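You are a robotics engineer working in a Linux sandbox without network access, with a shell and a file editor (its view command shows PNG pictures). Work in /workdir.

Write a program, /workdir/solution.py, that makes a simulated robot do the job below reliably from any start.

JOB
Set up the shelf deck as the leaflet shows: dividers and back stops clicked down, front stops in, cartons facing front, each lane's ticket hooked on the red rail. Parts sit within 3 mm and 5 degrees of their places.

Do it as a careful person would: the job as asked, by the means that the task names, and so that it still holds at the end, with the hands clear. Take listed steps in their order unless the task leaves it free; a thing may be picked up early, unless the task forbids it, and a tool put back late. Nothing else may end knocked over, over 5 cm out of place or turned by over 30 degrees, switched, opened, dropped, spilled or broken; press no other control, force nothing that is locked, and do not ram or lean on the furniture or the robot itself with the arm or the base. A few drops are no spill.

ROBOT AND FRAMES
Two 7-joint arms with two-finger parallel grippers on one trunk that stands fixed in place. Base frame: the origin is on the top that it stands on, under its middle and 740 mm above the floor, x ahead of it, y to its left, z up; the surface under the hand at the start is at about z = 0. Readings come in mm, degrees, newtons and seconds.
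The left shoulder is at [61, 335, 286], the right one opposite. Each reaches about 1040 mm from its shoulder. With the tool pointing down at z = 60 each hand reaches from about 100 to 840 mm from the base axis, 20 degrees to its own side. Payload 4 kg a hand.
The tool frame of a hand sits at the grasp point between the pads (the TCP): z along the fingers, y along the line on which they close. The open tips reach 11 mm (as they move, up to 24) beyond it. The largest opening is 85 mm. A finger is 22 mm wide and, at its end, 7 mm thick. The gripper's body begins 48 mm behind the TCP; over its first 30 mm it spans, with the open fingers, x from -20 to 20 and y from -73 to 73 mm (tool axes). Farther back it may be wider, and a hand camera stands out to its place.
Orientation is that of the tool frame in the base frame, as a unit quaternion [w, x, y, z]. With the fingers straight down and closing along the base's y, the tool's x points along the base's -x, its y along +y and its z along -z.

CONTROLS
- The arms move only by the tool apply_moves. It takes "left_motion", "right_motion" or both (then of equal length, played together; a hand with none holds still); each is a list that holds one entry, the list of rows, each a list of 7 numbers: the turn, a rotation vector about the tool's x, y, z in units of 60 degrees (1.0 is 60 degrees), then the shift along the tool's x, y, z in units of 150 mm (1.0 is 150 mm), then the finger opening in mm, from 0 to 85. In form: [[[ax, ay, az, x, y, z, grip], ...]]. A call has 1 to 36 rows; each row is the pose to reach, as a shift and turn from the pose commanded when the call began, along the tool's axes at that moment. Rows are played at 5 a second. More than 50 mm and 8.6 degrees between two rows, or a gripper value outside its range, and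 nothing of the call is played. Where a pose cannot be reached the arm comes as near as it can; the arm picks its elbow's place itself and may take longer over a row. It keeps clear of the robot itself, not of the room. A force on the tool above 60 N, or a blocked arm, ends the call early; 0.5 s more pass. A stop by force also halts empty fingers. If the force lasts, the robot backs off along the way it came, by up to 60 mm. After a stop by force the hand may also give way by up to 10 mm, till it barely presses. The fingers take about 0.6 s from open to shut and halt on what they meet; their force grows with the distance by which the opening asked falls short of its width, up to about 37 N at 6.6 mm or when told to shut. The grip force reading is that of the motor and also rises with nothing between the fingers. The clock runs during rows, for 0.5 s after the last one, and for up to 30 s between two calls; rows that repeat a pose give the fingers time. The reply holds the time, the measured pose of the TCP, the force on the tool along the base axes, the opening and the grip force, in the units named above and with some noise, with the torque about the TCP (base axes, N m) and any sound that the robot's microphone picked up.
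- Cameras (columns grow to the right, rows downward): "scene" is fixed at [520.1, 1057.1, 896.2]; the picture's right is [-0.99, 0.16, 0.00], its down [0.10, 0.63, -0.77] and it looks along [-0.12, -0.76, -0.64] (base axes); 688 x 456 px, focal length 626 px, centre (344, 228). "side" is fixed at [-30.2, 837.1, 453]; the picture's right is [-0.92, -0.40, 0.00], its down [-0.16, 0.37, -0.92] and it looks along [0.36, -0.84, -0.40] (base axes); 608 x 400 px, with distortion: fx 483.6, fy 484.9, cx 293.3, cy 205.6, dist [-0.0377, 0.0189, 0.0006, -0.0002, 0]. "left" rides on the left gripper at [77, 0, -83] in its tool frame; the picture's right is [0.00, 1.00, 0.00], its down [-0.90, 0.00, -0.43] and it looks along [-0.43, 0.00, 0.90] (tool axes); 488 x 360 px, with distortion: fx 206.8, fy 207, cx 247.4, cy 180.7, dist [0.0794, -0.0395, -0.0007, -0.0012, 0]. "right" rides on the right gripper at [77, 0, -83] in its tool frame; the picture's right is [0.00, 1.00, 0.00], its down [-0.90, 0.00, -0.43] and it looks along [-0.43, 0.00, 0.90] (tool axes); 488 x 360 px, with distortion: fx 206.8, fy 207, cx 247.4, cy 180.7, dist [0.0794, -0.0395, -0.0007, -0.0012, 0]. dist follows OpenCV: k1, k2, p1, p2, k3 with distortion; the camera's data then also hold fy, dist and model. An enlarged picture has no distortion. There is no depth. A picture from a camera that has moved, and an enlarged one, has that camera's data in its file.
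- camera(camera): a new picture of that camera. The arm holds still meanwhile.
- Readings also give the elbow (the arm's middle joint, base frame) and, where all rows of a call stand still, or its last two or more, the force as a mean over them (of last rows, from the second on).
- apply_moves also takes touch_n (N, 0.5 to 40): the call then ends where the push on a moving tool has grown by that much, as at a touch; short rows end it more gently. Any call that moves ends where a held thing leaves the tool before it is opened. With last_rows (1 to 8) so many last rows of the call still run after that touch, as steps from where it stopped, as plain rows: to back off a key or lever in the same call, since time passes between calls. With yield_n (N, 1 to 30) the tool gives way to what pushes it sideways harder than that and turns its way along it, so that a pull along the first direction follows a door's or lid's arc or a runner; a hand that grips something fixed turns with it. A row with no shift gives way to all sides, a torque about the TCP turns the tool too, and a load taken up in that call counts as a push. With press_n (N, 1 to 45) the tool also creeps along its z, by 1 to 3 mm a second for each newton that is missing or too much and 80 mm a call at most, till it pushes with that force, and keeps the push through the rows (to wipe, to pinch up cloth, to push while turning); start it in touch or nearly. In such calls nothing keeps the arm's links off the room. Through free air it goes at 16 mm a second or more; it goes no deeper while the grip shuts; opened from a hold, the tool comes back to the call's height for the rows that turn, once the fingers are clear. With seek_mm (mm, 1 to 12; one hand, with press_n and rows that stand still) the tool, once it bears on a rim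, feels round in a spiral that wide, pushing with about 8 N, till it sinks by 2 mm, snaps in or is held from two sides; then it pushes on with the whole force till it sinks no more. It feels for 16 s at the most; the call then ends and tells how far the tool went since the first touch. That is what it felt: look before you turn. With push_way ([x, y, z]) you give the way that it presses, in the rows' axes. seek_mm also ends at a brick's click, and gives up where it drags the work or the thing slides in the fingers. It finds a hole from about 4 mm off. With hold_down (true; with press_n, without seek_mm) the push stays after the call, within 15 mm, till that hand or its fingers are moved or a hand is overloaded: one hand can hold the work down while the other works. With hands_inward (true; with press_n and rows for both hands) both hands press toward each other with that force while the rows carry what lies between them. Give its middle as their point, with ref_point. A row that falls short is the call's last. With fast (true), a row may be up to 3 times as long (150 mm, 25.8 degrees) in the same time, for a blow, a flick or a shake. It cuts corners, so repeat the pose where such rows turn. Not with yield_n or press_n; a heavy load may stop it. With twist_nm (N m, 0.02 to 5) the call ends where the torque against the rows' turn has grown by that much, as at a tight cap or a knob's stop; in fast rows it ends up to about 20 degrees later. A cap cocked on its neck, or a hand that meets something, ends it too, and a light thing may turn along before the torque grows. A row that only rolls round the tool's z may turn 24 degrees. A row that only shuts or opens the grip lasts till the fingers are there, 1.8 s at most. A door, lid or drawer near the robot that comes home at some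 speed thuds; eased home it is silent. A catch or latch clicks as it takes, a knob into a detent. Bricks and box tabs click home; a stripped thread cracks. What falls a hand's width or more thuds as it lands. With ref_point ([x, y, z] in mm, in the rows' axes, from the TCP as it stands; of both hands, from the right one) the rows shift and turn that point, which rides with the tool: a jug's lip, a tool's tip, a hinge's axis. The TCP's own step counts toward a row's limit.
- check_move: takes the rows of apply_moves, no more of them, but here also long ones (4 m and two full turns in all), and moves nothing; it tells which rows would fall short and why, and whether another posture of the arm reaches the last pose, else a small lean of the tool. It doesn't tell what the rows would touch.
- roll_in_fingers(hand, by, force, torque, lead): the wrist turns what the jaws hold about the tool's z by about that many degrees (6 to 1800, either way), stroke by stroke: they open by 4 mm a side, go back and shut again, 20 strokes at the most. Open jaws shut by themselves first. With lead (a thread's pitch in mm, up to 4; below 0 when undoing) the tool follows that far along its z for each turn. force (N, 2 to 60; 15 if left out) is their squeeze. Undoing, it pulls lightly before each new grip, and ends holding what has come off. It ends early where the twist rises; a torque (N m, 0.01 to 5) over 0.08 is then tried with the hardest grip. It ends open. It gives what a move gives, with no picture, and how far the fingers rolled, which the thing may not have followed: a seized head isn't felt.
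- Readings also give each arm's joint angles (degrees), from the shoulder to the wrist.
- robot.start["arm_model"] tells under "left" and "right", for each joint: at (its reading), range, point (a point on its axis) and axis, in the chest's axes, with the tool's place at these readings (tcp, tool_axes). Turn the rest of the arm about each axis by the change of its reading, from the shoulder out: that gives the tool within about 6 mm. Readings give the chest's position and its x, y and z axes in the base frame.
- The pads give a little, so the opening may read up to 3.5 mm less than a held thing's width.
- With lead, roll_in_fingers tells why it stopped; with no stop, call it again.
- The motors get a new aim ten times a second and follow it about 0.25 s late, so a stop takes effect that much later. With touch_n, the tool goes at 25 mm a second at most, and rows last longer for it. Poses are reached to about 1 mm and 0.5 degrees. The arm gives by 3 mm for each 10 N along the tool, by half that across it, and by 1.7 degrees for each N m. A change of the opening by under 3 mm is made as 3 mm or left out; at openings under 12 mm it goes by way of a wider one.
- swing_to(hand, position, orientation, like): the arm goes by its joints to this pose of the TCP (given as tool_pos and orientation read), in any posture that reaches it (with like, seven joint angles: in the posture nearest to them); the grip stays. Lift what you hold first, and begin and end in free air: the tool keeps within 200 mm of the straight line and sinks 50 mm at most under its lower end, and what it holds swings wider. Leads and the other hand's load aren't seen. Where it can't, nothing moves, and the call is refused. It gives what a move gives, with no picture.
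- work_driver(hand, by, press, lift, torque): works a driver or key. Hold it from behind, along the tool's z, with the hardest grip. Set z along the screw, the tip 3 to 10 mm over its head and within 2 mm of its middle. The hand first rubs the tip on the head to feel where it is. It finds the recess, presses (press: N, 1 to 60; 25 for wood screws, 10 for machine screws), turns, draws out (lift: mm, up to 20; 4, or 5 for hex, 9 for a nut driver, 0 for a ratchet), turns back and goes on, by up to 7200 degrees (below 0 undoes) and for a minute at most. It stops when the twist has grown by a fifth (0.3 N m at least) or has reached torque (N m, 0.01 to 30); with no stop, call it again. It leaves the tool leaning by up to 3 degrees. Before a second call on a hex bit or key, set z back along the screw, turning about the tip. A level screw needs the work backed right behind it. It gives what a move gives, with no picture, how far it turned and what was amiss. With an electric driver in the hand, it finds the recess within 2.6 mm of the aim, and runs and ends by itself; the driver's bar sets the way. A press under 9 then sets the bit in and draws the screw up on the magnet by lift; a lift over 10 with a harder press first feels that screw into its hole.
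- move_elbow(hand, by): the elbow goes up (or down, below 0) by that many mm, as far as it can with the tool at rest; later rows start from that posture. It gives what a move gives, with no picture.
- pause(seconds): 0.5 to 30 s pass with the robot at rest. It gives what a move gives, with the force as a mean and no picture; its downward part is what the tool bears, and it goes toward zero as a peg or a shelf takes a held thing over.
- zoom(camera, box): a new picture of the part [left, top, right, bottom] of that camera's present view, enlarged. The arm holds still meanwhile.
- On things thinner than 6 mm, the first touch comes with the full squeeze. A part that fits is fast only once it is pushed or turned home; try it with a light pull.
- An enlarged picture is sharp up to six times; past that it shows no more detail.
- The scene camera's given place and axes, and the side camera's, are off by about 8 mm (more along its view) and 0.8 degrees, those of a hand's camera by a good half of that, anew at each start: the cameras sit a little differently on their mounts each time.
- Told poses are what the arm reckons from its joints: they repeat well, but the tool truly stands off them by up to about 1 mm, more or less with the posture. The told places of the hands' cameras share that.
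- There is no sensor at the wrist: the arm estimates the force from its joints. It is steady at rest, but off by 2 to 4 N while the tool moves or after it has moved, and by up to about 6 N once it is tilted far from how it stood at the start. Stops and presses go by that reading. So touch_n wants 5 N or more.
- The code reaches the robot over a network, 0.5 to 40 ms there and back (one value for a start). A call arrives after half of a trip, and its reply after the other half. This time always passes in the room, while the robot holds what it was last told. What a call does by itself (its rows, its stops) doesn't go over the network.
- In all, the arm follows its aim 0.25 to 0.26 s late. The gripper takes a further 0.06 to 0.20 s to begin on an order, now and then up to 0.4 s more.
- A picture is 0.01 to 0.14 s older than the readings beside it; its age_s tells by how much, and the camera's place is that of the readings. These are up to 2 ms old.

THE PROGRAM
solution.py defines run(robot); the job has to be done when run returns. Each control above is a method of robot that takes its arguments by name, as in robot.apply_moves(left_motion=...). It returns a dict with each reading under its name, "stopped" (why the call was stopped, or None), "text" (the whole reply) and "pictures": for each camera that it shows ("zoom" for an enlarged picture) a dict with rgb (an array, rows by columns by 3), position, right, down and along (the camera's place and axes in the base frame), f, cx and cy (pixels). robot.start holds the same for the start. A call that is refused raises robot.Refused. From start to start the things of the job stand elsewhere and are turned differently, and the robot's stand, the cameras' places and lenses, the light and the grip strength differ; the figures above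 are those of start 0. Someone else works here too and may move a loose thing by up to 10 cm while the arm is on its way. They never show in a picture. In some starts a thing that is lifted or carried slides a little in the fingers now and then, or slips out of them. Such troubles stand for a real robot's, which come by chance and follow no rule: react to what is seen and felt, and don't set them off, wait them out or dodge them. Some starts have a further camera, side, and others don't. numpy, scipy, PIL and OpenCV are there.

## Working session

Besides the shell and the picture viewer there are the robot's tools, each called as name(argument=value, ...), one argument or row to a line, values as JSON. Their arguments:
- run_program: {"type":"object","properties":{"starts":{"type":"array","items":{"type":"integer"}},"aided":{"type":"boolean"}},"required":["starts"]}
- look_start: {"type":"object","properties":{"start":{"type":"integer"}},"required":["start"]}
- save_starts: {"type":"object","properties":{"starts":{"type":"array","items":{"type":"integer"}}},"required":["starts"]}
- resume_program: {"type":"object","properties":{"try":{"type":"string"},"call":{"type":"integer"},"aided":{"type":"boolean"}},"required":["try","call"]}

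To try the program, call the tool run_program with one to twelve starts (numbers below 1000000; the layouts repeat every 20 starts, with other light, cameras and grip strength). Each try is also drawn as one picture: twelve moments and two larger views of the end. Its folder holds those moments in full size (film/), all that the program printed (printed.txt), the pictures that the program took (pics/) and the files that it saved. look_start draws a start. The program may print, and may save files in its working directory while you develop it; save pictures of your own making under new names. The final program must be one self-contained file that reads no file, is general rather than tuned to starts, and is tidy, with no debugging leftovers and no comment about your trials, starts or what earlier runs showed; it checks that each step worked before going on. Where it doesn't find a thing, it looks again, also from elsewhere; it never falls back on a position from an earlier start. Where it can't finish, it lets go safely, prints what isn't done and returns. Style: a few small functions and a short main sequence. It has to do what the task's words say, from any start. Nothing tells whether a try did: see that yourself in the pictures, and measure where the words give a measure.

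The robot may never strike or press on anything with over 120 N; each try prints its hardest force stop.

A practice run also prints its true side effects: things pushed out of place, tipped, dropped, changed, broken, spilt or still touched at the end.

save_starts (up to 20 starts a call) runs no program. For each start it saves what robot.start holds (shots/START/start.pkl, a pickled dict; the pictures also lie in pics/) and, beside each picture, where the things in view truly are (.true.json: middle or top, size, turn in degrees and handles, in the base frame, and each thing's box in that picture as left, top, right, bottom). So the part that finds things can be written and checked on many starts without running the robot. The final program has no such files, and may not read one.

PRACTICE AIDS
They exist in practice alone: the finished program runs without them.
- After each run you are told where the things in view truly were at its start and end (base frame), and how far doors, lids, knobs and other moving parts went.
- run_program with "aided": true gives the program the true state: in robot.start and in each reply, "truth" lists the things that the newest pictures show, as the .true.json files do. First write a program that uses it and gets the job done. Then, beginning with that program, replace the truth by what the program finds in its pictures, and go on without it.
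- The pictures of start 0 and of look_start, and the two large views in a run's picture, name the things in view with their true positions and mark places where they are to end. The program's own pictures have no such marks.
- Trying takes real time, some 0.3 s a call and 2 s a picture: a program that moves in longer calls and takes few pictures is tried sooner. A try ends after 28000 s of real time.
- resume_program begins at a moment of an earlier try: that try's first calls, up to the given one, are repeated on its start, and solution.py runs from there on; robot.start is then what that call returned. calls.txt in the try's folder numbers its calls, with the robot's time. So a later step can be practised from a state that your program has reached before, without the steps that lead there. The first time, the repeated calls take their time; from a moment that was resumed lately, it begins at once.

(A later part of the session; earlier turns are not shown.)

```bash
cd /workdir; ls runs/038_start100 | head -30; grep -n "" runs/038_start100/log.txt | wc -l; awk 'NR>0' runs/038_start100/log.txt | cut -c1-220 | sed -n '1,400p' | tail -n 260
```

```text
calls.txt
film
film.png
log.txt
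pics
printed.txt
s094_pickdivider.jpg
s106_holddivider.jpg
s117_sitsdividergrey0.jpg
s122_pickdivider.jpg
s139_holddivider.jpg
s150_sitsdividergrey0.jpg
s155_pickdivider.jpg
s172_holddivider.jpg
s183_sitsdividergrey0.jpg
s188_pickdivider.jpg
s205_holddivider.jpg
s217_sitsdividergrey0.jpg
s222_pickbackstop.jpg
s232_holdbackstop.jpg
s243_sitsbackstopblack32.jpg
s248_pickbackstop.jpg
s258_holdbackstop.jpg
s271_sitsbackstopblack32.jpg
s275_pickbackstop.jpg
s291_holdbackstop.jpg
s316_deck.jpg
s318_holdbackstop.jpg
s330_sitsbackstopblack32.jpg
s335_pickfrontstop.jpg
2630
 537 c203 273.2    bearings 2 0.62 [-0.36 0.04 0.13]
 537 c203 273.2    anchor left 0.65 628 [-0.34 0.17 0.15] [2.11 -0.37 -0.03]
 537 c203 273.2    anchor right 0.71 579 [0.01 -0.55 -0.09] [0.88 -1.19 0.44]
 541 c205 273.2   hold 2 0.66 [-0.90 0.28 -0.12 -0.00 0.19 0.02]
 545 c207 278.3   touch 1.60 [-0.11 -0.29] [-1.00 1.10 6.9]
 549 c209 280.5    heard snap
 549 c209 280.5   pressed True 0.32 [-6.1 7.2 33.9]
 557 c215 285.9    bearings 2 0.67 [0.08 -0.15 0.11]
 557 c215 285.9    anchor left 0.64 739 [0.13 -0.07 0.00] [2.45 -0.54 -0.18]
 557 c215 285.9    anchor right 0.62 641 [-0.12 0.06 0.05] [0.88 -0.64 0.53]
 560 c217 285.9   sits 0.70 [-0.28 -0.08 0.01 0.02 0.21 0.13] 0.29 0.24
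 560 c217 285.9 plan back stop black [388.8 290.2 0.00 22.2 0.00 0.00] left total 0.05 w 4 pick [372.1 283.5 76.1 112.2 0.00 0.00] put [368.1 133.6 110.1 90.1 0.00 0.00]  crowd 0.00 0.00
 563 c219 291.6   go left [372.1 283.5 144.2] 12 [0.52 0.21] [40.7 -58.8] [-6.1 16.1 -17.3 123.8 7.1 40.9 52.0] 690.9
 565 c222 291.6   seen 0.98 [2.30 -0.06 -0.05] 0.80
 568 c224 296.4   at [-0.14 0.11 -0.66 0.04 0.02 -0.05] [-0.90 -0.70 0.90]
 570 c225 298.0   grip 3.9 38.0 [-0.20 -0.40 0.90]
 575 c228 302.4   go left [368.1 133.8 174.9] 11 [1.37 0.19] [49.7 -56.3] [11.5 19.7 -27.2 112.6 11.8 50.5 45.1] 682.9
 580 c230 302.4    bearings 2 0.58 [0.35 -0.14 0.02]
 580 c230 302.4    anchor left 0.68 798 [0.75 0.21 -0.18] [2.32 -0.46 -0.18]
 581 c230 302.4    anchor right 0.62 870 [-0.07 -0.06 0.09] [1.00 -0.70 0.49]
 585 c232 302.4   hold 2 0.95 [-0.61 -0.13 -0.22 0.01 -0.05 -0.15]
 591 c234 309.8   touch 1.19 [0.32 0.35] [-0.50 -0.40 1.30]
 593 c235 310.9    heard snap
 593 c235 310.9   pressed True 0.19 [-5.1 2.40 20.9]
 601 c241 316.1    bearings 2 0.63 [0.13 -0.05 0.10]
 601 c241 316.1    anchor left 0.63 778 [0.14 0.11 -0.14] [1.57 -0.68 -0.00]
 602 c241 316.1    anchor right 0.60 895 [0.03 -0.09 0.12] [1.06 -0.64 0.39]
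 606 c243 316.1   sits 0.98 [-0.12 -0.18 -0.33 -0.10 0.07 0.19] 0.39 0.23
 606 c243 316.1 plan back stop black [424.5 225.4 0.00 -1.33 0.00 0.00] left total 0.12 w 4 pick [406.5 225.9 76.1 88.7 0.00 0.00] put [368.2 69.6 110.1 90.1 0.00 0.00]  crowd 0.00 0.00
 608 c245 320.9   go left [406.5 225.9 151.9] 3 [1.10 0.12] [45.3 -73.6] [-3.2 21.4 -25.5 115.0 12.8 46.2 61.6] 679.0
 609 c248 320.9   seen 0.97 [1.69 0.21 -0.04] 0.08
 614 c250 326.6   at [0.71 0.97 0.42 -0.21 0.09 0.05] [0.00 0.30 0.80]
 616 c251 328.1   grip 3.9 37.8 [-0.50 0.10 1.10]
 621 c254 332.8   go left [368.2 68.9 173.6] 12 [1.42 0.66] [52.1 -50.2] [18.4 24.5 -29.2 106.0 14.1 53.1 36.5] 670.0
 630 c256 332.8    bearings 2 0.64 [-0.38 0.12 0.09]
 631 c256 332.8    anchor left 0.69 926 [-0.53 0.11 -0.10] [1.43 -0.79 0.14]
 632 c256 332.8    anchor right 0.63 867 [-0.03 -0.04 0.02] [1.03 -0.55 0.27]
 640 c258 332.8   hold 2 0.93 [0.03 0.03 -0.14 0.02 -0.16 -0.13]
 646 c260 340.5   touch 6.9 [0.43 -0.50] [-0.60 0.90 0.90]
 652 c261 343.6    STOPPED stopped in row 3 (left hand): it sank and bears again, or is held from two sides; the commanded pose is now the measured one
 652 c261 343.6   SOUGHT 1.31 [0.25 0.36] [-1.70 0.20 0.40]
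 656 c263 345.8    heard snap
 656 c263 345.8   pressed True 0.09 [-5.8 4.4 21.3]
 671 c269 351.2    bearings 2 0.65 [0.07 -0.07 0.10]
 672 c269 351.2    anchor left 0.68 918 [0.20 -0.06 -0.05] [1.96 -0.90 0.24]
 673 c269 351.2    anchor right 0.62 907 [-0.10 -0.03 0.08] [1.06 -0.51 0.26]
 677 c271 351.2   sits 0.98 [-0.04 -0.07 -0.25 -0.08 0.03 0.15] 0.26 0.18
 678 c271 351.2 plan back stop black [418.0 378.6 20.0 0.00 -90.0 -142.3] left total 19.7 w 9 pick [421.5 381.3 48.2 127.7 0.00 -0.00] put [368.4 5.6 110.1 -89.9 -0.00 -0.00] HANDOVER crowd 0.00 0.00
 681 c273 357.7   go left [421.5 381.3 151.9] 8 [0.21 0.43] [44.8 -59.1] [-19.8 20.2 -14.6 115.2 7.2 45.0 53.2] 681.1
 682 c275 357.7   seen 1.00 [2.42 0.06 -0.06] 0.13
 687 c277 364.4   at [0.04 0.00 -0.46 -0.14 -0.08 -0.13] [-1.00 0.50 0.50]
 689 c278 365.9   grip 9.0 41.7 [-0.90 0.60 0.60]
 697 c281 370.7   go right [340.0 -400.0 330.0] 13 [0.22 0.00] [77.8 13.1] [5.8 -3.4 18.9 105.5 1.10 77.8 12.9] 706.0
 699 c282 371.7   unwound right [5.8 -3.2 18.9 105.3 1.10 77.8 12.8]
 702 c284 374.2   go right [300.0 -700.0 350.0] 8 [0.84 0.26] [85.2 11.4] [-31.7 19.5 37.8 78.3 -11.7 86.4 23.5] 680.9
 721 c287 384.3   go left [398.1 41.8 262.1] 43 [0.42 0.08] [36.0 111.5] [2.40 7.9 -14.6 133.2 -86.8 34.5 -111.4] 703.1
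 729 c289 390.0   go right [369.5 -91.1 322.3] 24 [1.75 0.40] [46.7 -130.1] [6.4 -5.3 0.90 131.5 -65.7 47.3 -130.0] 704.9
 734 c291 390.0   hold 2 0.88 [-0.79 -0.33 0.35 -0.04 0.20 0.06]
 743 c293 395.4   taker at [0.55 -0.25 -0.45 -0.11 0.16 0.31]
 745 c294 396.7   grip 3.9 37.4 [0.80 -1.00 -2.30]
 758 c298 406.2   go left [340.0 400.0 330.0] 30 [2.09 0.40] [77.3 -13.5] [-6.1 -2.90 8.1 105.5 0.20 77.3 14.5] 706.0
 759 c299 407.3   unwound left [-6.0 -2.90 8.1 105.1 0.20 77.5 14.3]
 762 c301 409.7   go left [300.0 700.0 350.0] 8 [2.02 0.37] [85.0 -11.4] [-31.8 19.1 37.4 78.4 -11.2 86.2 23.2] 682.1
 763 c302 409.7    check: right hand would fall short: row 16, 17, 18, 19 (row 16: joint 5, 7 at its end (1 is at the shoulder); short by 3.0 mm and 36.0 degrees; another posture of the arm reaches the last pose)
 764 c303 409.7    check: right hand would fall short: row 16, 17, 18, 19, 20, 21, 22, 23, 24 (row 16: joint 7 at its end (1 is at the shoulder); short by 1.0 mm and 127.0 degrees; another posture of the arm reaches the 
 765 c304 409.7    check: right hand would fall short: row 15, 16, 17, 18 (row 15: joint 5, 7 at its end (1 is at the shoulder); short by 2.0 mm and 36.0 degrees; another posture of the arm reaches the last pose)
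 766 c305 409.7    check: right hand would fall short: row 16, 17, 18, 19 (row 16: joint 5, 7 at its end (1 is at the shoulder); short by 3.0 mm and 36.0 degrees; another posture of the arm reaches the last pose)
 767 c306 409.7    check: right hand would fall short: row 16, 17, 18, 19, 20, 21, 22, 23, 24 (row 16: joint 7 at its end (1 is at the shoulder); short by 1.0 mm and 127.0 degrees; another posture of the arm reaches the 
 768 c307 409.7    check: right hand would fall short: row 15, 16, 17, 18 (row 15: joint 5, 7 at its end (1 is at the shoulder); short by 2.0 mm and 36.0 degrees; another posture of the arm reaches the last pose)
 780 c309 416.7   go right [340.0 -400.0 330.0] 30 [1.29 0.47] [77.8 12.7] [2.20 -3.2 15.2 105.2 1.30 77.8 12.8] 706.0
 781 c310 417.6   unwound right [2.00 -3.1 15.5 105.1 0.70 77.9 13.4]
 786 c312 421.4   go right [368.4 6.2 174.5] 15 [2.35 0.24] [56.5 42.8] [36.0 29.1 -16.8 95.9 9.6 56.5 33.9] 654.8
 792 c314 425.5   go left [532.2 126.9 270.9] 16 [0.57 0.19] [105.2 49.7] [14.0 47.2 15.6 53.2 -36.1 108.3 -43.4] 570.0
 795 c316 425.5    bearings 2 0.51 [0.74 -0.97 -0.05]
 795 c316 425.5 MOVED deck 0.51 [0.74 -0.97 -0.05]
 795 c316 425.5    anchor left 0.65 1287 [-1.64 -0.56 0.67] [1.76 -0.84 0.30]
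 796 c316 425.5    anchor right 0.67 895 [0.10 0.18 0.14] [1.16 -0.47 0.18]
 800 c318 425.5   hold 2 0.95 [-0.70 -0.04 1.01 -0.05 0.23 0.04]
 806 c320 432.6   touch 1.62 [0.22 -0.06] [-0.10 0.20 1.40]
 810 c322 434.8    heard snap
 810 c322 434.8   pressed True 0.61 [-7.8 -6.9 35.2]
 823 c328 440.2    bearings 2 0.65 [-0.01 0.11 -0.00]
 824 c328 440.2    anchor left 0.65 1308 [0.10 0.19 0.25] [3.4 -0.28 -0.37]
 824 c328 440.2    anchor right 0.66 871 [0.02 0.10 0.07] [1.06 -0.65 0.04]
 829 c330 440.2   sits 0.96 [-0.09 -0.18 0.01 0.19 0.03 -0.24] 0.20 0.31
 830 c330 440.2 plan front stop None [305.3 -170.2 5.0 -165.7 0.00 0.00] right total 1.77 w 3 pick [305.3 -170.2 57.1 104.3 -0.00 0.00] put [292.8 132.5 74.1 -89.9 -0.00 -0.00]  crowd 0.00 1.08
 835 c332 449.4   go right [305.3 -170.2 152.3] 23 [0.63 0.33] [41.3 -109.4] [52.6 11.7 23.0 127.9 -6.8 41.4 -100.9] 697.0
 836 c335 449.4   seen 0.82 [0.64 0.50 0.00] 0.27
 841 c337 455.7   at [-0.21 0.61 0.19 0.06 0.09 -0.24] [-0.80 0.10 0.80]
 843 c338 457.0   grip 2.70 36.4 [-0.60 0.10 0.90]
 855 c341 465.4   go right [292.8 132.3 146.0] 31 [0.45 0.34] [58.1 26.5] [54.2 37.9 -15.4 85.1 11.2 58.3 17.5] 618.9
 857 c343 467.2   go left [437.8 254.3 255.2] 5 [0.63 0.30] [95.6 32.1] [5.6 33.8 17.7 82.2 -26.4 98.9 -24.1] 634.9
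 863 c345 467.2    bearings 2 0.62 [0.61 0.16 0.04]
 864 c345 467.2    anchor left 0.62 1231 [0.57 -0.30 -0.15] [3.3 -0.47 -0.63]
 864 c345 467.2    anchor right 0.68 750 [0.40 0.31 -0.01] [1.04 -0.76 -0.03]
 870 c347 467.2   hold 2 0.87 [-1.41 0.13 0.32 -0.08 -0.09 -0.04]
 878 c349 474.7   touch 4.1 [0.20 -0.24] [-0.30 -1.00 1.80]
 896 c350 484.5    STOPPED stopped in row 3 (right hand): it sank and bears again, or is held from two sides; the commanded pose is now the measured one
 896 c350 484.5   SOUGHT 4.7 [0.19 -0.80] [-0.70 2.60 0.30]
 898 c351 485.6 TROUBLE the front stop does not go in
 899 c351 485.6 plan front stop None [293.2 131.7 26.6 0.06 0.73 2.09] right total 7.1 w 3 pick [293.7 130.9 78.9 -90.0 2.27 -0.81] put [292.9 131.3 74.3 90.0 0.18 -0.08]  crowd 0 1.01
 909 c353 493.0   go right [292.9 131.3 146.3] 33 [0.96 0.24] [58.0 -153.1] [80.7 38.6 29.2 86.6 -20.4 60.1 -136.4] 612.9
 914 c355 493.0    bearings 2 0.59 [0.12 0.66 0.04]
 915 c355 493.0    anchor left 0.61 1228 [0.07 -0.01 -0.07] [2.73 -0.17 -0.47]
 915 c355 493.0    anchor right 0.67 931 [-0.14 0.92 0.14] [0.64 -1.06 -0.02]
 921 c357 493.0   hold 2 0.93 [0.83 -0.42 7.9 0.10 -0.02 -0.07]
 928 c359 500.9   touch 9.4 [-0.02 0.14] [-1.10 -0.40 -0.50]
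 943 c360 509.0    STOPPED stopped in row 3 (right hand): it sank and bears again, or is held from two sides; the commanded pose is now the measured one
 943 c360 509.0   SOUGHT 0.40 [-0.18 -0.15] [-1.30 1.80 -0.30]
 956 c366 514.8    bearings 2 0.63 [0.03 -0.13 0.03]
 956 c366 514.8    anchor left 0.62 1206 [-0.11 -0.09 -0.00] [2.66 -0.16 -0.40]
 957 c366 514.8    anchor right 0.67 972 [0.08 -0.18 0.12] [0.78 -1.99 -0.16]
 963 c368 514.8   sits 0.74 [-0.30 0.72 -0.03 -0.02 0.07 0.28] 0.78 0.29
 964 c368 514.8 plan front stop None [343.7 -321.4 5.0 -165.7 0.00 0.00] right total 1.51 w 3 pick [343.7 -321.4 57.1 104.3 -0.00 0.00] put [292.9 68.5 74.1 -89.9 -0.00 -0.00]  crowd 0.00 1.08
 967 c370 522.0   go right [343.7 -321.4 152.3] 12 [0.40 0.29] [41.1 -78.0] [34.0 11.5 37.5 129.5 -10.5 41.9 -64.7] 696.9
 970 c373 522.0   seen 0.75 [0.17 -0.77 -0.00] 0.26
 974 c375 528.6   at [0.09 0.57 0.65 -0.01 0.16 0.19] [-0.30 -0.70 0.60]
 976 c376 530.1   grip 2.70 36.8 [-0.10 -0.60 0.70]
 987 c379 538.3   go right [292.9 68.6 145.4] 31 [2.10 0.48] [52.2 31.1] [57.0 30.3 -3.7 97.5 1.80 51.8 28.7] 648.8
 992 c381 538.3    bearings 2 0.66 [-0.22 -0.62 0.07]
 992 c381 538.3    anchor left 0.62 1206 [0.09 -0.01 -0.03] [2.77 -0.07 -0.40]
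 993 c381 538.3    anchor right 0.68 986 [-0.27 -0.70 0.03] [0.70 -1.80 -0.29]
 998 c383 538.3   hold 2 0.81 [-1.00 0.21 -2.27 0.01 0.18 -0.03]
1004 c385 545.1   touch 14.7 [1.30 0.54] [-0.20 -0.60 1.20]
1013 c386 550.1    STOPPED stopped in row 3 (right hand): it sank and bears again, or is held from two sides; the commanded pose is now the measured one
1013 c386 550.1   SOUGHT 2.64 [0.15 -0.42] [0.70 -0.60 1.70]
1024 c392 555.8    bearings 2 0.67 [-0.09 0.01 0.08]
1024 c392 555.8    anchor left 0.62 1192 [-0.02 0.06 0.05] [2.68 -0.06 -0.37]
1025 c392 555.8    anchor right 0.72 1045 [-0.12 0.04 0.01] [0.96 -1.10 -0.31]
1028 c394 555.8   sits 0.87 [-0.08 -0.59 0.33 -0.05 -0.08 -0.19] 0.68 0.21
1029 c394 555.8 plan front stop None [324.5 -245.8 5.0 -165.7 0.00 0.00] right total 1.57 w 3 pick [324.5 -245.8 57.1 104.3 -0.00 0.00] put [293.0 4.5 74.1 -89.9 -0.00 -0.00]  crowd 0.00 1.08
1033 c396 564.6   go right [324.5 -245.8 152.3] 23 [0.59 0.17] [40.8 -94.3] [53.4 11.1 41.4 130.6 -10.8 41.6 -80.2] 698.1
1034 c399 564.6   seen 0.92 [-0.26 -0.34 0.00] 0.35
1040 c401 570.5   at [0.37 0.93 -0.01 -0.07 -0.09 0.01] [0.00 0.70 0.60]
1042 c402 572.0   grip 2.70 36.4 [0.60 1.20 1.40]
1054 c405 580.5   go right [293.0 4.8 146.1] 31 [1.13 0.30] [47.8 34.3] [58.4 24.8 4.1 107.8 -2.00 47.6 36.5] 668.1
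1057 c407 582.0   go left [437.5 126.1 254.3] 4 [0.81 0.19] [91.1 44.1] [17.5 34.4 13.9 80.8 -32.4 94.1 -38.1] 631.9
1061 c409 582.0    bearings 2 0.63 [-0.20 0.25 0.05]
1061 c409 582.0    anchor left 0.64 1307 [-0.41 0.29 -0.07] [2.70 -0.12 -0.42]
1061 c409 582.0    anchor right 0.67 924 [-0.09 -0.09 -0.05] [1.08 -1.14 -0.32]
1066 c411 582.0   hold 2 0.80 [-1.56 0.21 -2.19 0.05 -0.13 -0.07]
1073 c413 589.6   touch 2.54 [-0.15 -0.21] [0.40 1.00 0.70]
1082 c418 594.1    bearings 2 0.67 [-0.12 -0.07 0.04]
1083 c418 594.1    anchor left 0.64 1285 [-0.15 -0.07 -0.03] [3.1 -0.41 -0.35]
1084 c418 594.1    anchor right 0.69 976 [-0.05 -0.07 -0.03] [1.17 -1.05 -0.27]
1087 c420 594.1   sits 0.88 [0.28 0.05 0.25 -0.12 -0.01 -0.15] 0.37 0.19
1087 c420 594.1 plan carton pink [538.7 -181.6 0.00 -0.20 0.00 0.00] right total 0.35 w 56 pick [538.7 -181.6 101.6 179.8 0.00 0.00] put [348.2 132.6 135.6 -179.9 -0.00 0.00]  crowd 0.00 0.05
1090 c422 600.8   go right [538.7 -181.6 145.3] 13 [0.54 0.37] [56.4 -17.2] [33.8 36.4 27.1 90.0 -18.9 58.2 -1.20] 623.0
1091 c425 600.8   seen 0.92 [1.04 -0.74 0.04] 1.27
1094 c427 604.9   at [-0.57 0.61 0.30 -0.23 -0.03 -0.09] [-0.30 1.50 0.40]
1095 c428 606.5   grip 55.8 5.2 [0.00 1.80 0.10]
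1100 c431 610.9   go left [340.0 400.0 330.0] 11 [0.56 0.11] [77.9 -12.9] [5.5 -3.8 18.6 105.6 1.40 78.0 12.8] 706.0
1101 c432 611.9   unwound left [5.6 -3.1 18.6 105.2 1.20 77.8 12.8]
1104 c434 614.3   go left [300.0 700.0 350.0] 8 [1.99 0.12] [84.6 -11.9] [-32.1 19.3 37.6 78.7 -11.7 86.0 23.9] 682.0
1109 c436 618.1   go right [344.6 132.6 241.4] 15 [2.60 0.56] [76.0 -58.0] [72.3 35.9 26.5 70.5 -16.0 77.1 -46.8] 624.9
1113 c438 621.2   go left [441.2 297.2 330.1] 11 [1.77 0.18] [100.6 44.5] [1.80 26.7 27.0 80.6 -32.7 105.9 -34.5] 660.1
1126 c440 621.2    bearings 2 0.62 [0.38 0.01 -0.02]
1127 c440 621.2    anchor left 0.68 1108 [0.33 -0.83 0.14] [3.3 -0.34 -0.33]
1128 c440 621.2    anchor right 0.72 1096 [0.29 0.27 0.25] [1.23 -0.99 -0.24]
1135 c442 621.2   hold 2 0.84 [-0.36 -0.12 -0.03 0.20 0.62 0.16]
1135 c442 621.2    print carton pink [347.0 133.6 141.7 -0.39 -0.30 0.54] 0 [1.83 -0.80 -0.57 -2.22]
1144 c444 630.7   touch -0.28 [0.19 0.08] [-0.30 -0.30 3.8]
1144 c444 630.7   centre 1 0.19 0.08 -0.28
1144 c444 630.7   centre 1 0.19 0.08 -0.28
1144 c444 630.7   centre 1 0.19 0.08 -0.28
1153 c449 634.5    bearings 2 0.64 [-0.13 0.09 0.02]
1154 c449 634.5    anchor left 0.65 1152 [0.04 -0.04 0.05] [2.92 0.49 -0.47]
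1154 c449 634.5    anchor right 0.72 1041 [-0.25 0.21 0.11] [0.94 -1.26 -0.49]
1158 c451 634.5   sits 0.93 [0.90 -0.09 0.36 0.01 -0.12 0.39] 0.98 0.41
1158 c451 634.5 plan carton blue [415.5 -252.1 0.00 16.7 0.00 0.00] right total 0.06 w 56 pick [415.5 -252.1 101.6 -163.3 0.00 0.00] put [348.4 4.6 135.6 -179.9 -0.00 0.00]  crowd 0.00 0.06
1161 c453 640.7   go right [415.5 -252.1 171.6] 10 [1.12 0.29] [49.3 3.8] [33.9 17.9 27.4 114.4 -10.8 50.0 15.9] 685.0
1163 c456 640.7   seen 0.96 [0.42 -1.21 -0.00] 0.38
1167 c458 645.9   at [0.23 0.37 0.11 -0.41 -0.14 -0.08] [-0.20 1.50 1.00]
1169 c459 647.2   grip 55.8 7.7 [-0.60 1.10 1.50]
1175 c462 652.5   go right [345.6 4.6 241.6] 15 [1.09 0.36] [66.9 -48.7] [64.1 21.6 20.9 92.9 -8.5 67.2 -40.8] 676.0
1180 c464 652.5    bearings 2 0.68 [-0.12 -0.34 0.01]
1181 c464 652.5    anchor left 0.65 1168 [0.05 0.04 0.07] [2.88 0.53 -0.52]
1181 c464 652.5    anchor right 0.72 1044 [-0.15 -0.38 -0.00] [1.18 -1.47 -0.60]
1186 c466 652.5   hold 2 0.80 [0.50 0.43 -0.09 -0.12 0.41 -0.27]
1186 c466 652.5    print carton blue [346.6 4.2 141.1 0.61 -0.21 -0.01] 0 [1.20 -0.35 -1.24 -0.99]
1196 c468 661.7   touch 0.27 [0.34 0.58] [-0.30 -0.20 5.0]
1196 c468 661.7   centre 1.27 0.34 0.58 0.27
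1198 c469 662.6   centre 1.27 0.34 0.49 0.37
1199 c470 663.5   centre 1.27 -0.46 -1.01 0.27
1208 c476 668.2    bearings 2 0.65 [-0.18 0.06 0.06]
1209 c476 668.2    anchor left 0.66 1133 [0.03 -0.04 0.06] [2.83 0.49 -0.59]
1209 c476 668.2    anchor right 0.69 977 [-0.36 0.23 -0.11] [1.34 -1.10 -0.60]
1213 c478 668.2   sits 0.98 [-0.65 0.33 0.21 -0.10 -0.55 -0.20] 0.76 0.59
1214 c478 668.2 plan carton green [431.2 -123.8 0.00 -7.1 0.00 0.00] right total 0.59 w 34 pick [431.2 -123.8 105.0 -97.1 -0.00 0.00] put [348.3 68.6 139.1 -89.9 -0.00 -0.00]  crowd 0.00 0.58
1218 c480 674.9   go right [431.2 -123.8 176.2] 12 [1.18 0.16] [54.2 53.8] [31.1 23.8 2.80 102.3 -1.50 53.9 55.3] 671.0
1219 c483 674.9   seen 0.91 [1.47 -1.29 -0.03] 0.77
1223 c485 680.7   at [-0.01 -0.19 0.19 -0.00 0.14 0.01] [-1.70 1.00 2.10]
1226 c486 682.0   grip 33.5 7.7 [-1.60 1.00 2.50]
1233 c489 687.0   go right [345.3 68.6 245.1] 14 [1.46 0.31] [71.1 35.5] [53.4 27.7 -2.00 81.7 1.10 70.7 34.5] 658.1
1238 c491 687.0    bearings 2 0.64 [0.45 -0.04 0.19]
1239 c491 687.0    anchor left 0.67 1104 [-0.01 0.03 0.04] [2.80 0.53 -0.65]
1239 c491 687.0    anchor right 0.75 882 [0.94 -0.08 0.13] [1.70 -1.33 -0.49]
1245 c493 687.0   hold 2 0.91 [-0.69 0.14 0.36 -0.23 0.71 -0.54]
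1246 c493 687.0    print carton green [345.1 69.5 138.4 0.54 -0.24 0.40] 0 [1.44 -0.43 -0.27 -1.80]
1254 c495 696.3   touch -0.13 [0.29 -0.04] [0.60 -1.30 4.6]
1254 c495 696.3   centre 1 0.29 -0.04 -0.13
1254 c495 696.3   centre 1 0.29 -0.04 -0.13
1254 c495 696.3   centre 1 0.29 -0.04 -0.13
1264 c500 700.4    bearings 2 0.66 [-0.06 -0.45 0.03]
1265 c500 700.4    anchor left 0.66 1080 [-0.03 -0.03 0.05] [2.81 0.50 -0.68]
1265 c500 700.4    anchor right 0.69 908 [-0.04 -0.52 0.10] [0.76 -1.25 -0.62]
1269 c502 700.4   sits 0.91 [0.43 -0.43 0.07 -0.56 -0.09 -0.42] 0.61 0.71
1270 c502 700.4 plan carton pink [613.7 -150.7 0.00 22.8 0.00 0.00] right total 2.61 w 56 pick [611.8 -151.4 101.4 -157.2 10.0 0.00] put [310.7 132.5 135.4 -179.9 10.0 0.00]  crowd 0.18 1.80
1272 c504 707.0   go right [607.8 -153.1 173.3] 11 [0.47 0.47] [51.9 6.5] [25.7 35.8 14.4 83.2 -12.9 52.5 15.4] 625.9
1274 c507 707.0   seen 0.94 [0.82 -0.93 0.04] 0.43
1278 c509 712.3   at [0.43 -0.66 -0.02 0.06 -0.09 0.15] [-0.70 -0.10 1.60]
1279 c510 713.6   grip 55.8 7.5 [-0.40 0.70 2.30]
1286 c513 719.7   go right [308.1 132.5 241.7] 19 [0.85 0.24] [67.0 -70.6] [79.3 29.8 19.7 80.8 -0.80 66.1 -62.1] 650.1
1292 c515 719.7    bearings 2 0.67 [0.24 0.33 0.05]
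1292 c515 719.7    anchor left 0.65 1070 [0.02 0.03 -0.02] [2.84 0.53 -0.73]
1292 c515 719.7    anchor right 0.71 920 [0.35 0.42 0.09] [0.80 -0.73 -0.73]
1297 c517 719.7   hold 2 0.83 [0.55 0.39 -0.07 -0.12 0.39 0.22]
1297 c517 719.7    print carton pink [311.4 132.1 140.6 -0.23 -0.59 0.04] 0 [1.66 -0.50 -0.60 -2.57]
1304 c519 728.8   touch -0.11 [0.53 0.29] [-0.60 -0.20 3.7]
1304 c519 728.8   centre 1 0.53 0.29 -0.11
1306 c520 729.7   centre 1 0.53 0.29 -0.11
1307 c521 730.6   centre 1 -0.67 -0.71 0.79
1314 c527 735.3    bearings 2 0.63 [-0.29 0.24 0.00]
1314 c527 735.3    anchor left 0.67 1016 [0.05 0.06 0.06] [2.83 0.50 -0.71]
1315 c527 735.3    anchor right 0.72 825 [-0.53 0.41 0.01] [0.45 -1.15 -0.81]
1318 c529 735.3   sits 0.99 [-0.07 -0.56 0.01 -0.29 0.15 -0.22] 0.57 0.40
1318 c529 735.3 plan carton blue [498.8 -48.2 0.00 18.6 0.00 0.00] right total 1.84 w 56 pick [498.8 -48.2 101.6 -161.4 0.00 0.00] put [312.9 4.5 135.6 -179.9 -0.00 0.00]  crowd 0.00 1.84
1320 c531 740.9   go right [498.8 -48.2 171.6] 7 [0.69 0.36] [62.5 -13.8] [39.7 35.5 12.0 82.8 -8.2 62.5 -7.5] 627.1
1321 c534 740.9   seen 0.88 [0.96 -1.62 -0.01] 0.37
1325 c536 745.8   at [0.58 0.32 -0.37 -0.24 0.06 0.05] [1.40 1.80 2.10]
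1327 c537 747.6   grip 55.8 7.7 [1.50 1.70 1.90]
1333 c540 752.4   go right [310.4 4.6 242.3] 13 [0.71 0.28] [64.9 -52.9] [63.1 18.3 13.2 97.0 -4.6 65.0 -48.5] 685.2
1340 c542 752.4    bearings 2 0.70 [-0.08 -0.18 0.05]
1341 c542 752.4    anchor left 0.66 1016 [-0.03 -0.12 -0.02] [2.78 0.45 -0.77]
1342 c542 752.4    anchor right 0.75 842 [-0.12 -0.15 0.03] [0.98 -1.56 -0.82]
1347 c544 752.4   hold 2 0.87 [1.00 0.39 -0.32 -0.04 -0.25 -0.17]
1347 c544 752.4    print carton blue [310.0 4.8 140.1 0.40 0.19 0.19] 0 [1.94 -0.76 -0.29 -2.54]
1356 c546 761.8   touch -0.02 [0.25 0.50] [-1.20 -1.00 4.8]
1356 c546 761.8   centre 1 0.25 0.50 -0.02
1357 c547 762.7   centre 1 0.25 -0.59 -0.02
1358 c548 763.6   centre 1 0.15 0.41 0.58
1372 c553 767.6    bearings 2 0.65 [-0.47 -0.18 0.11]
1373 c553 767.6    anchor left 0.67 998 [0.03 -0.03 -0.01] [2.81 0.56 -0.75]
1374 c553 767.6    anchor right 0.70 819 [-0.60 -0.02 -0.09] [1.10 -1.41 -0.85]
1377 c555 767.6   sits 0.91 [0.26 0.01 0.10 -0.45 0.14 0.01] 0.27 0.47
1378 c555 767.6 plan carton green [561.5 -275.1 0.00 -5.8 0.00 0.00] right total 12.9 w 56 pick [561.5 -275.1 107.6 174.2 0.00 0.00] put [312.8 68.5 155.6 -179.9 -0.00 0.00]  crowd 0.00 4.8
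1380 c557 774.2   go right [561.5 -275.1 171.6] 10 [2.06 0.14] [61.0 -12.5] [17.3 33.5 17.9 86.9 -11.0 61.3 -2.70] 636.1
1381 c560 774.2   seen 0.91 [1.24 -1.28 -0.03] 0.61
1385 c562 779.3   at [0.10 0.08 0.95 -0.12 0.03 0.13] [-1.10 -1.10 0.30]
1386 c563 780.6   grip 55.8 5.4 [0.60 -0.10 0.50]
1393 c566 786.2   go right [309.8 68.6 262.0] 17 [1.85 0.21] [72.3 -58.0] [64.1 24.2 9.2 83.9 -3.8 72.2 -54.7] 669.1
1399 c568 786.2    bearings 2 0.60 [0.17 -0.11 0.05]
1400 c568 786.2    anchor left 0.67 998 [0.05 0.04 -0.01] [2.78 0.59 -0.74]
1401 c568 786.2    anchor right 0.79 761 [1.10 -0.14 0.15] [1.69 -1.39 -0.76]
1405 c570 786.2   hold 2 0.77 [0.30 0.38 -0.16 -0.04 0.33 0.39]
1405 c570 786.2    print carton green [310.7 69.7 154.6 -0.51 -0.42 -0.03] 0 [1.58 -0.66 -0.29 -2.30]
1412 c572 795.4   touch -1.33 [-0.24 0.38] [-0.10 -0.50 1.50]
1412 c572 795.4   centre 1 -0.24 0.38 -1.33
1414 c573 796.3   centre 1 0.36 -0.52 0.57
1415 c574 797.2   centre 1 -0.04 0.78 1.47
```

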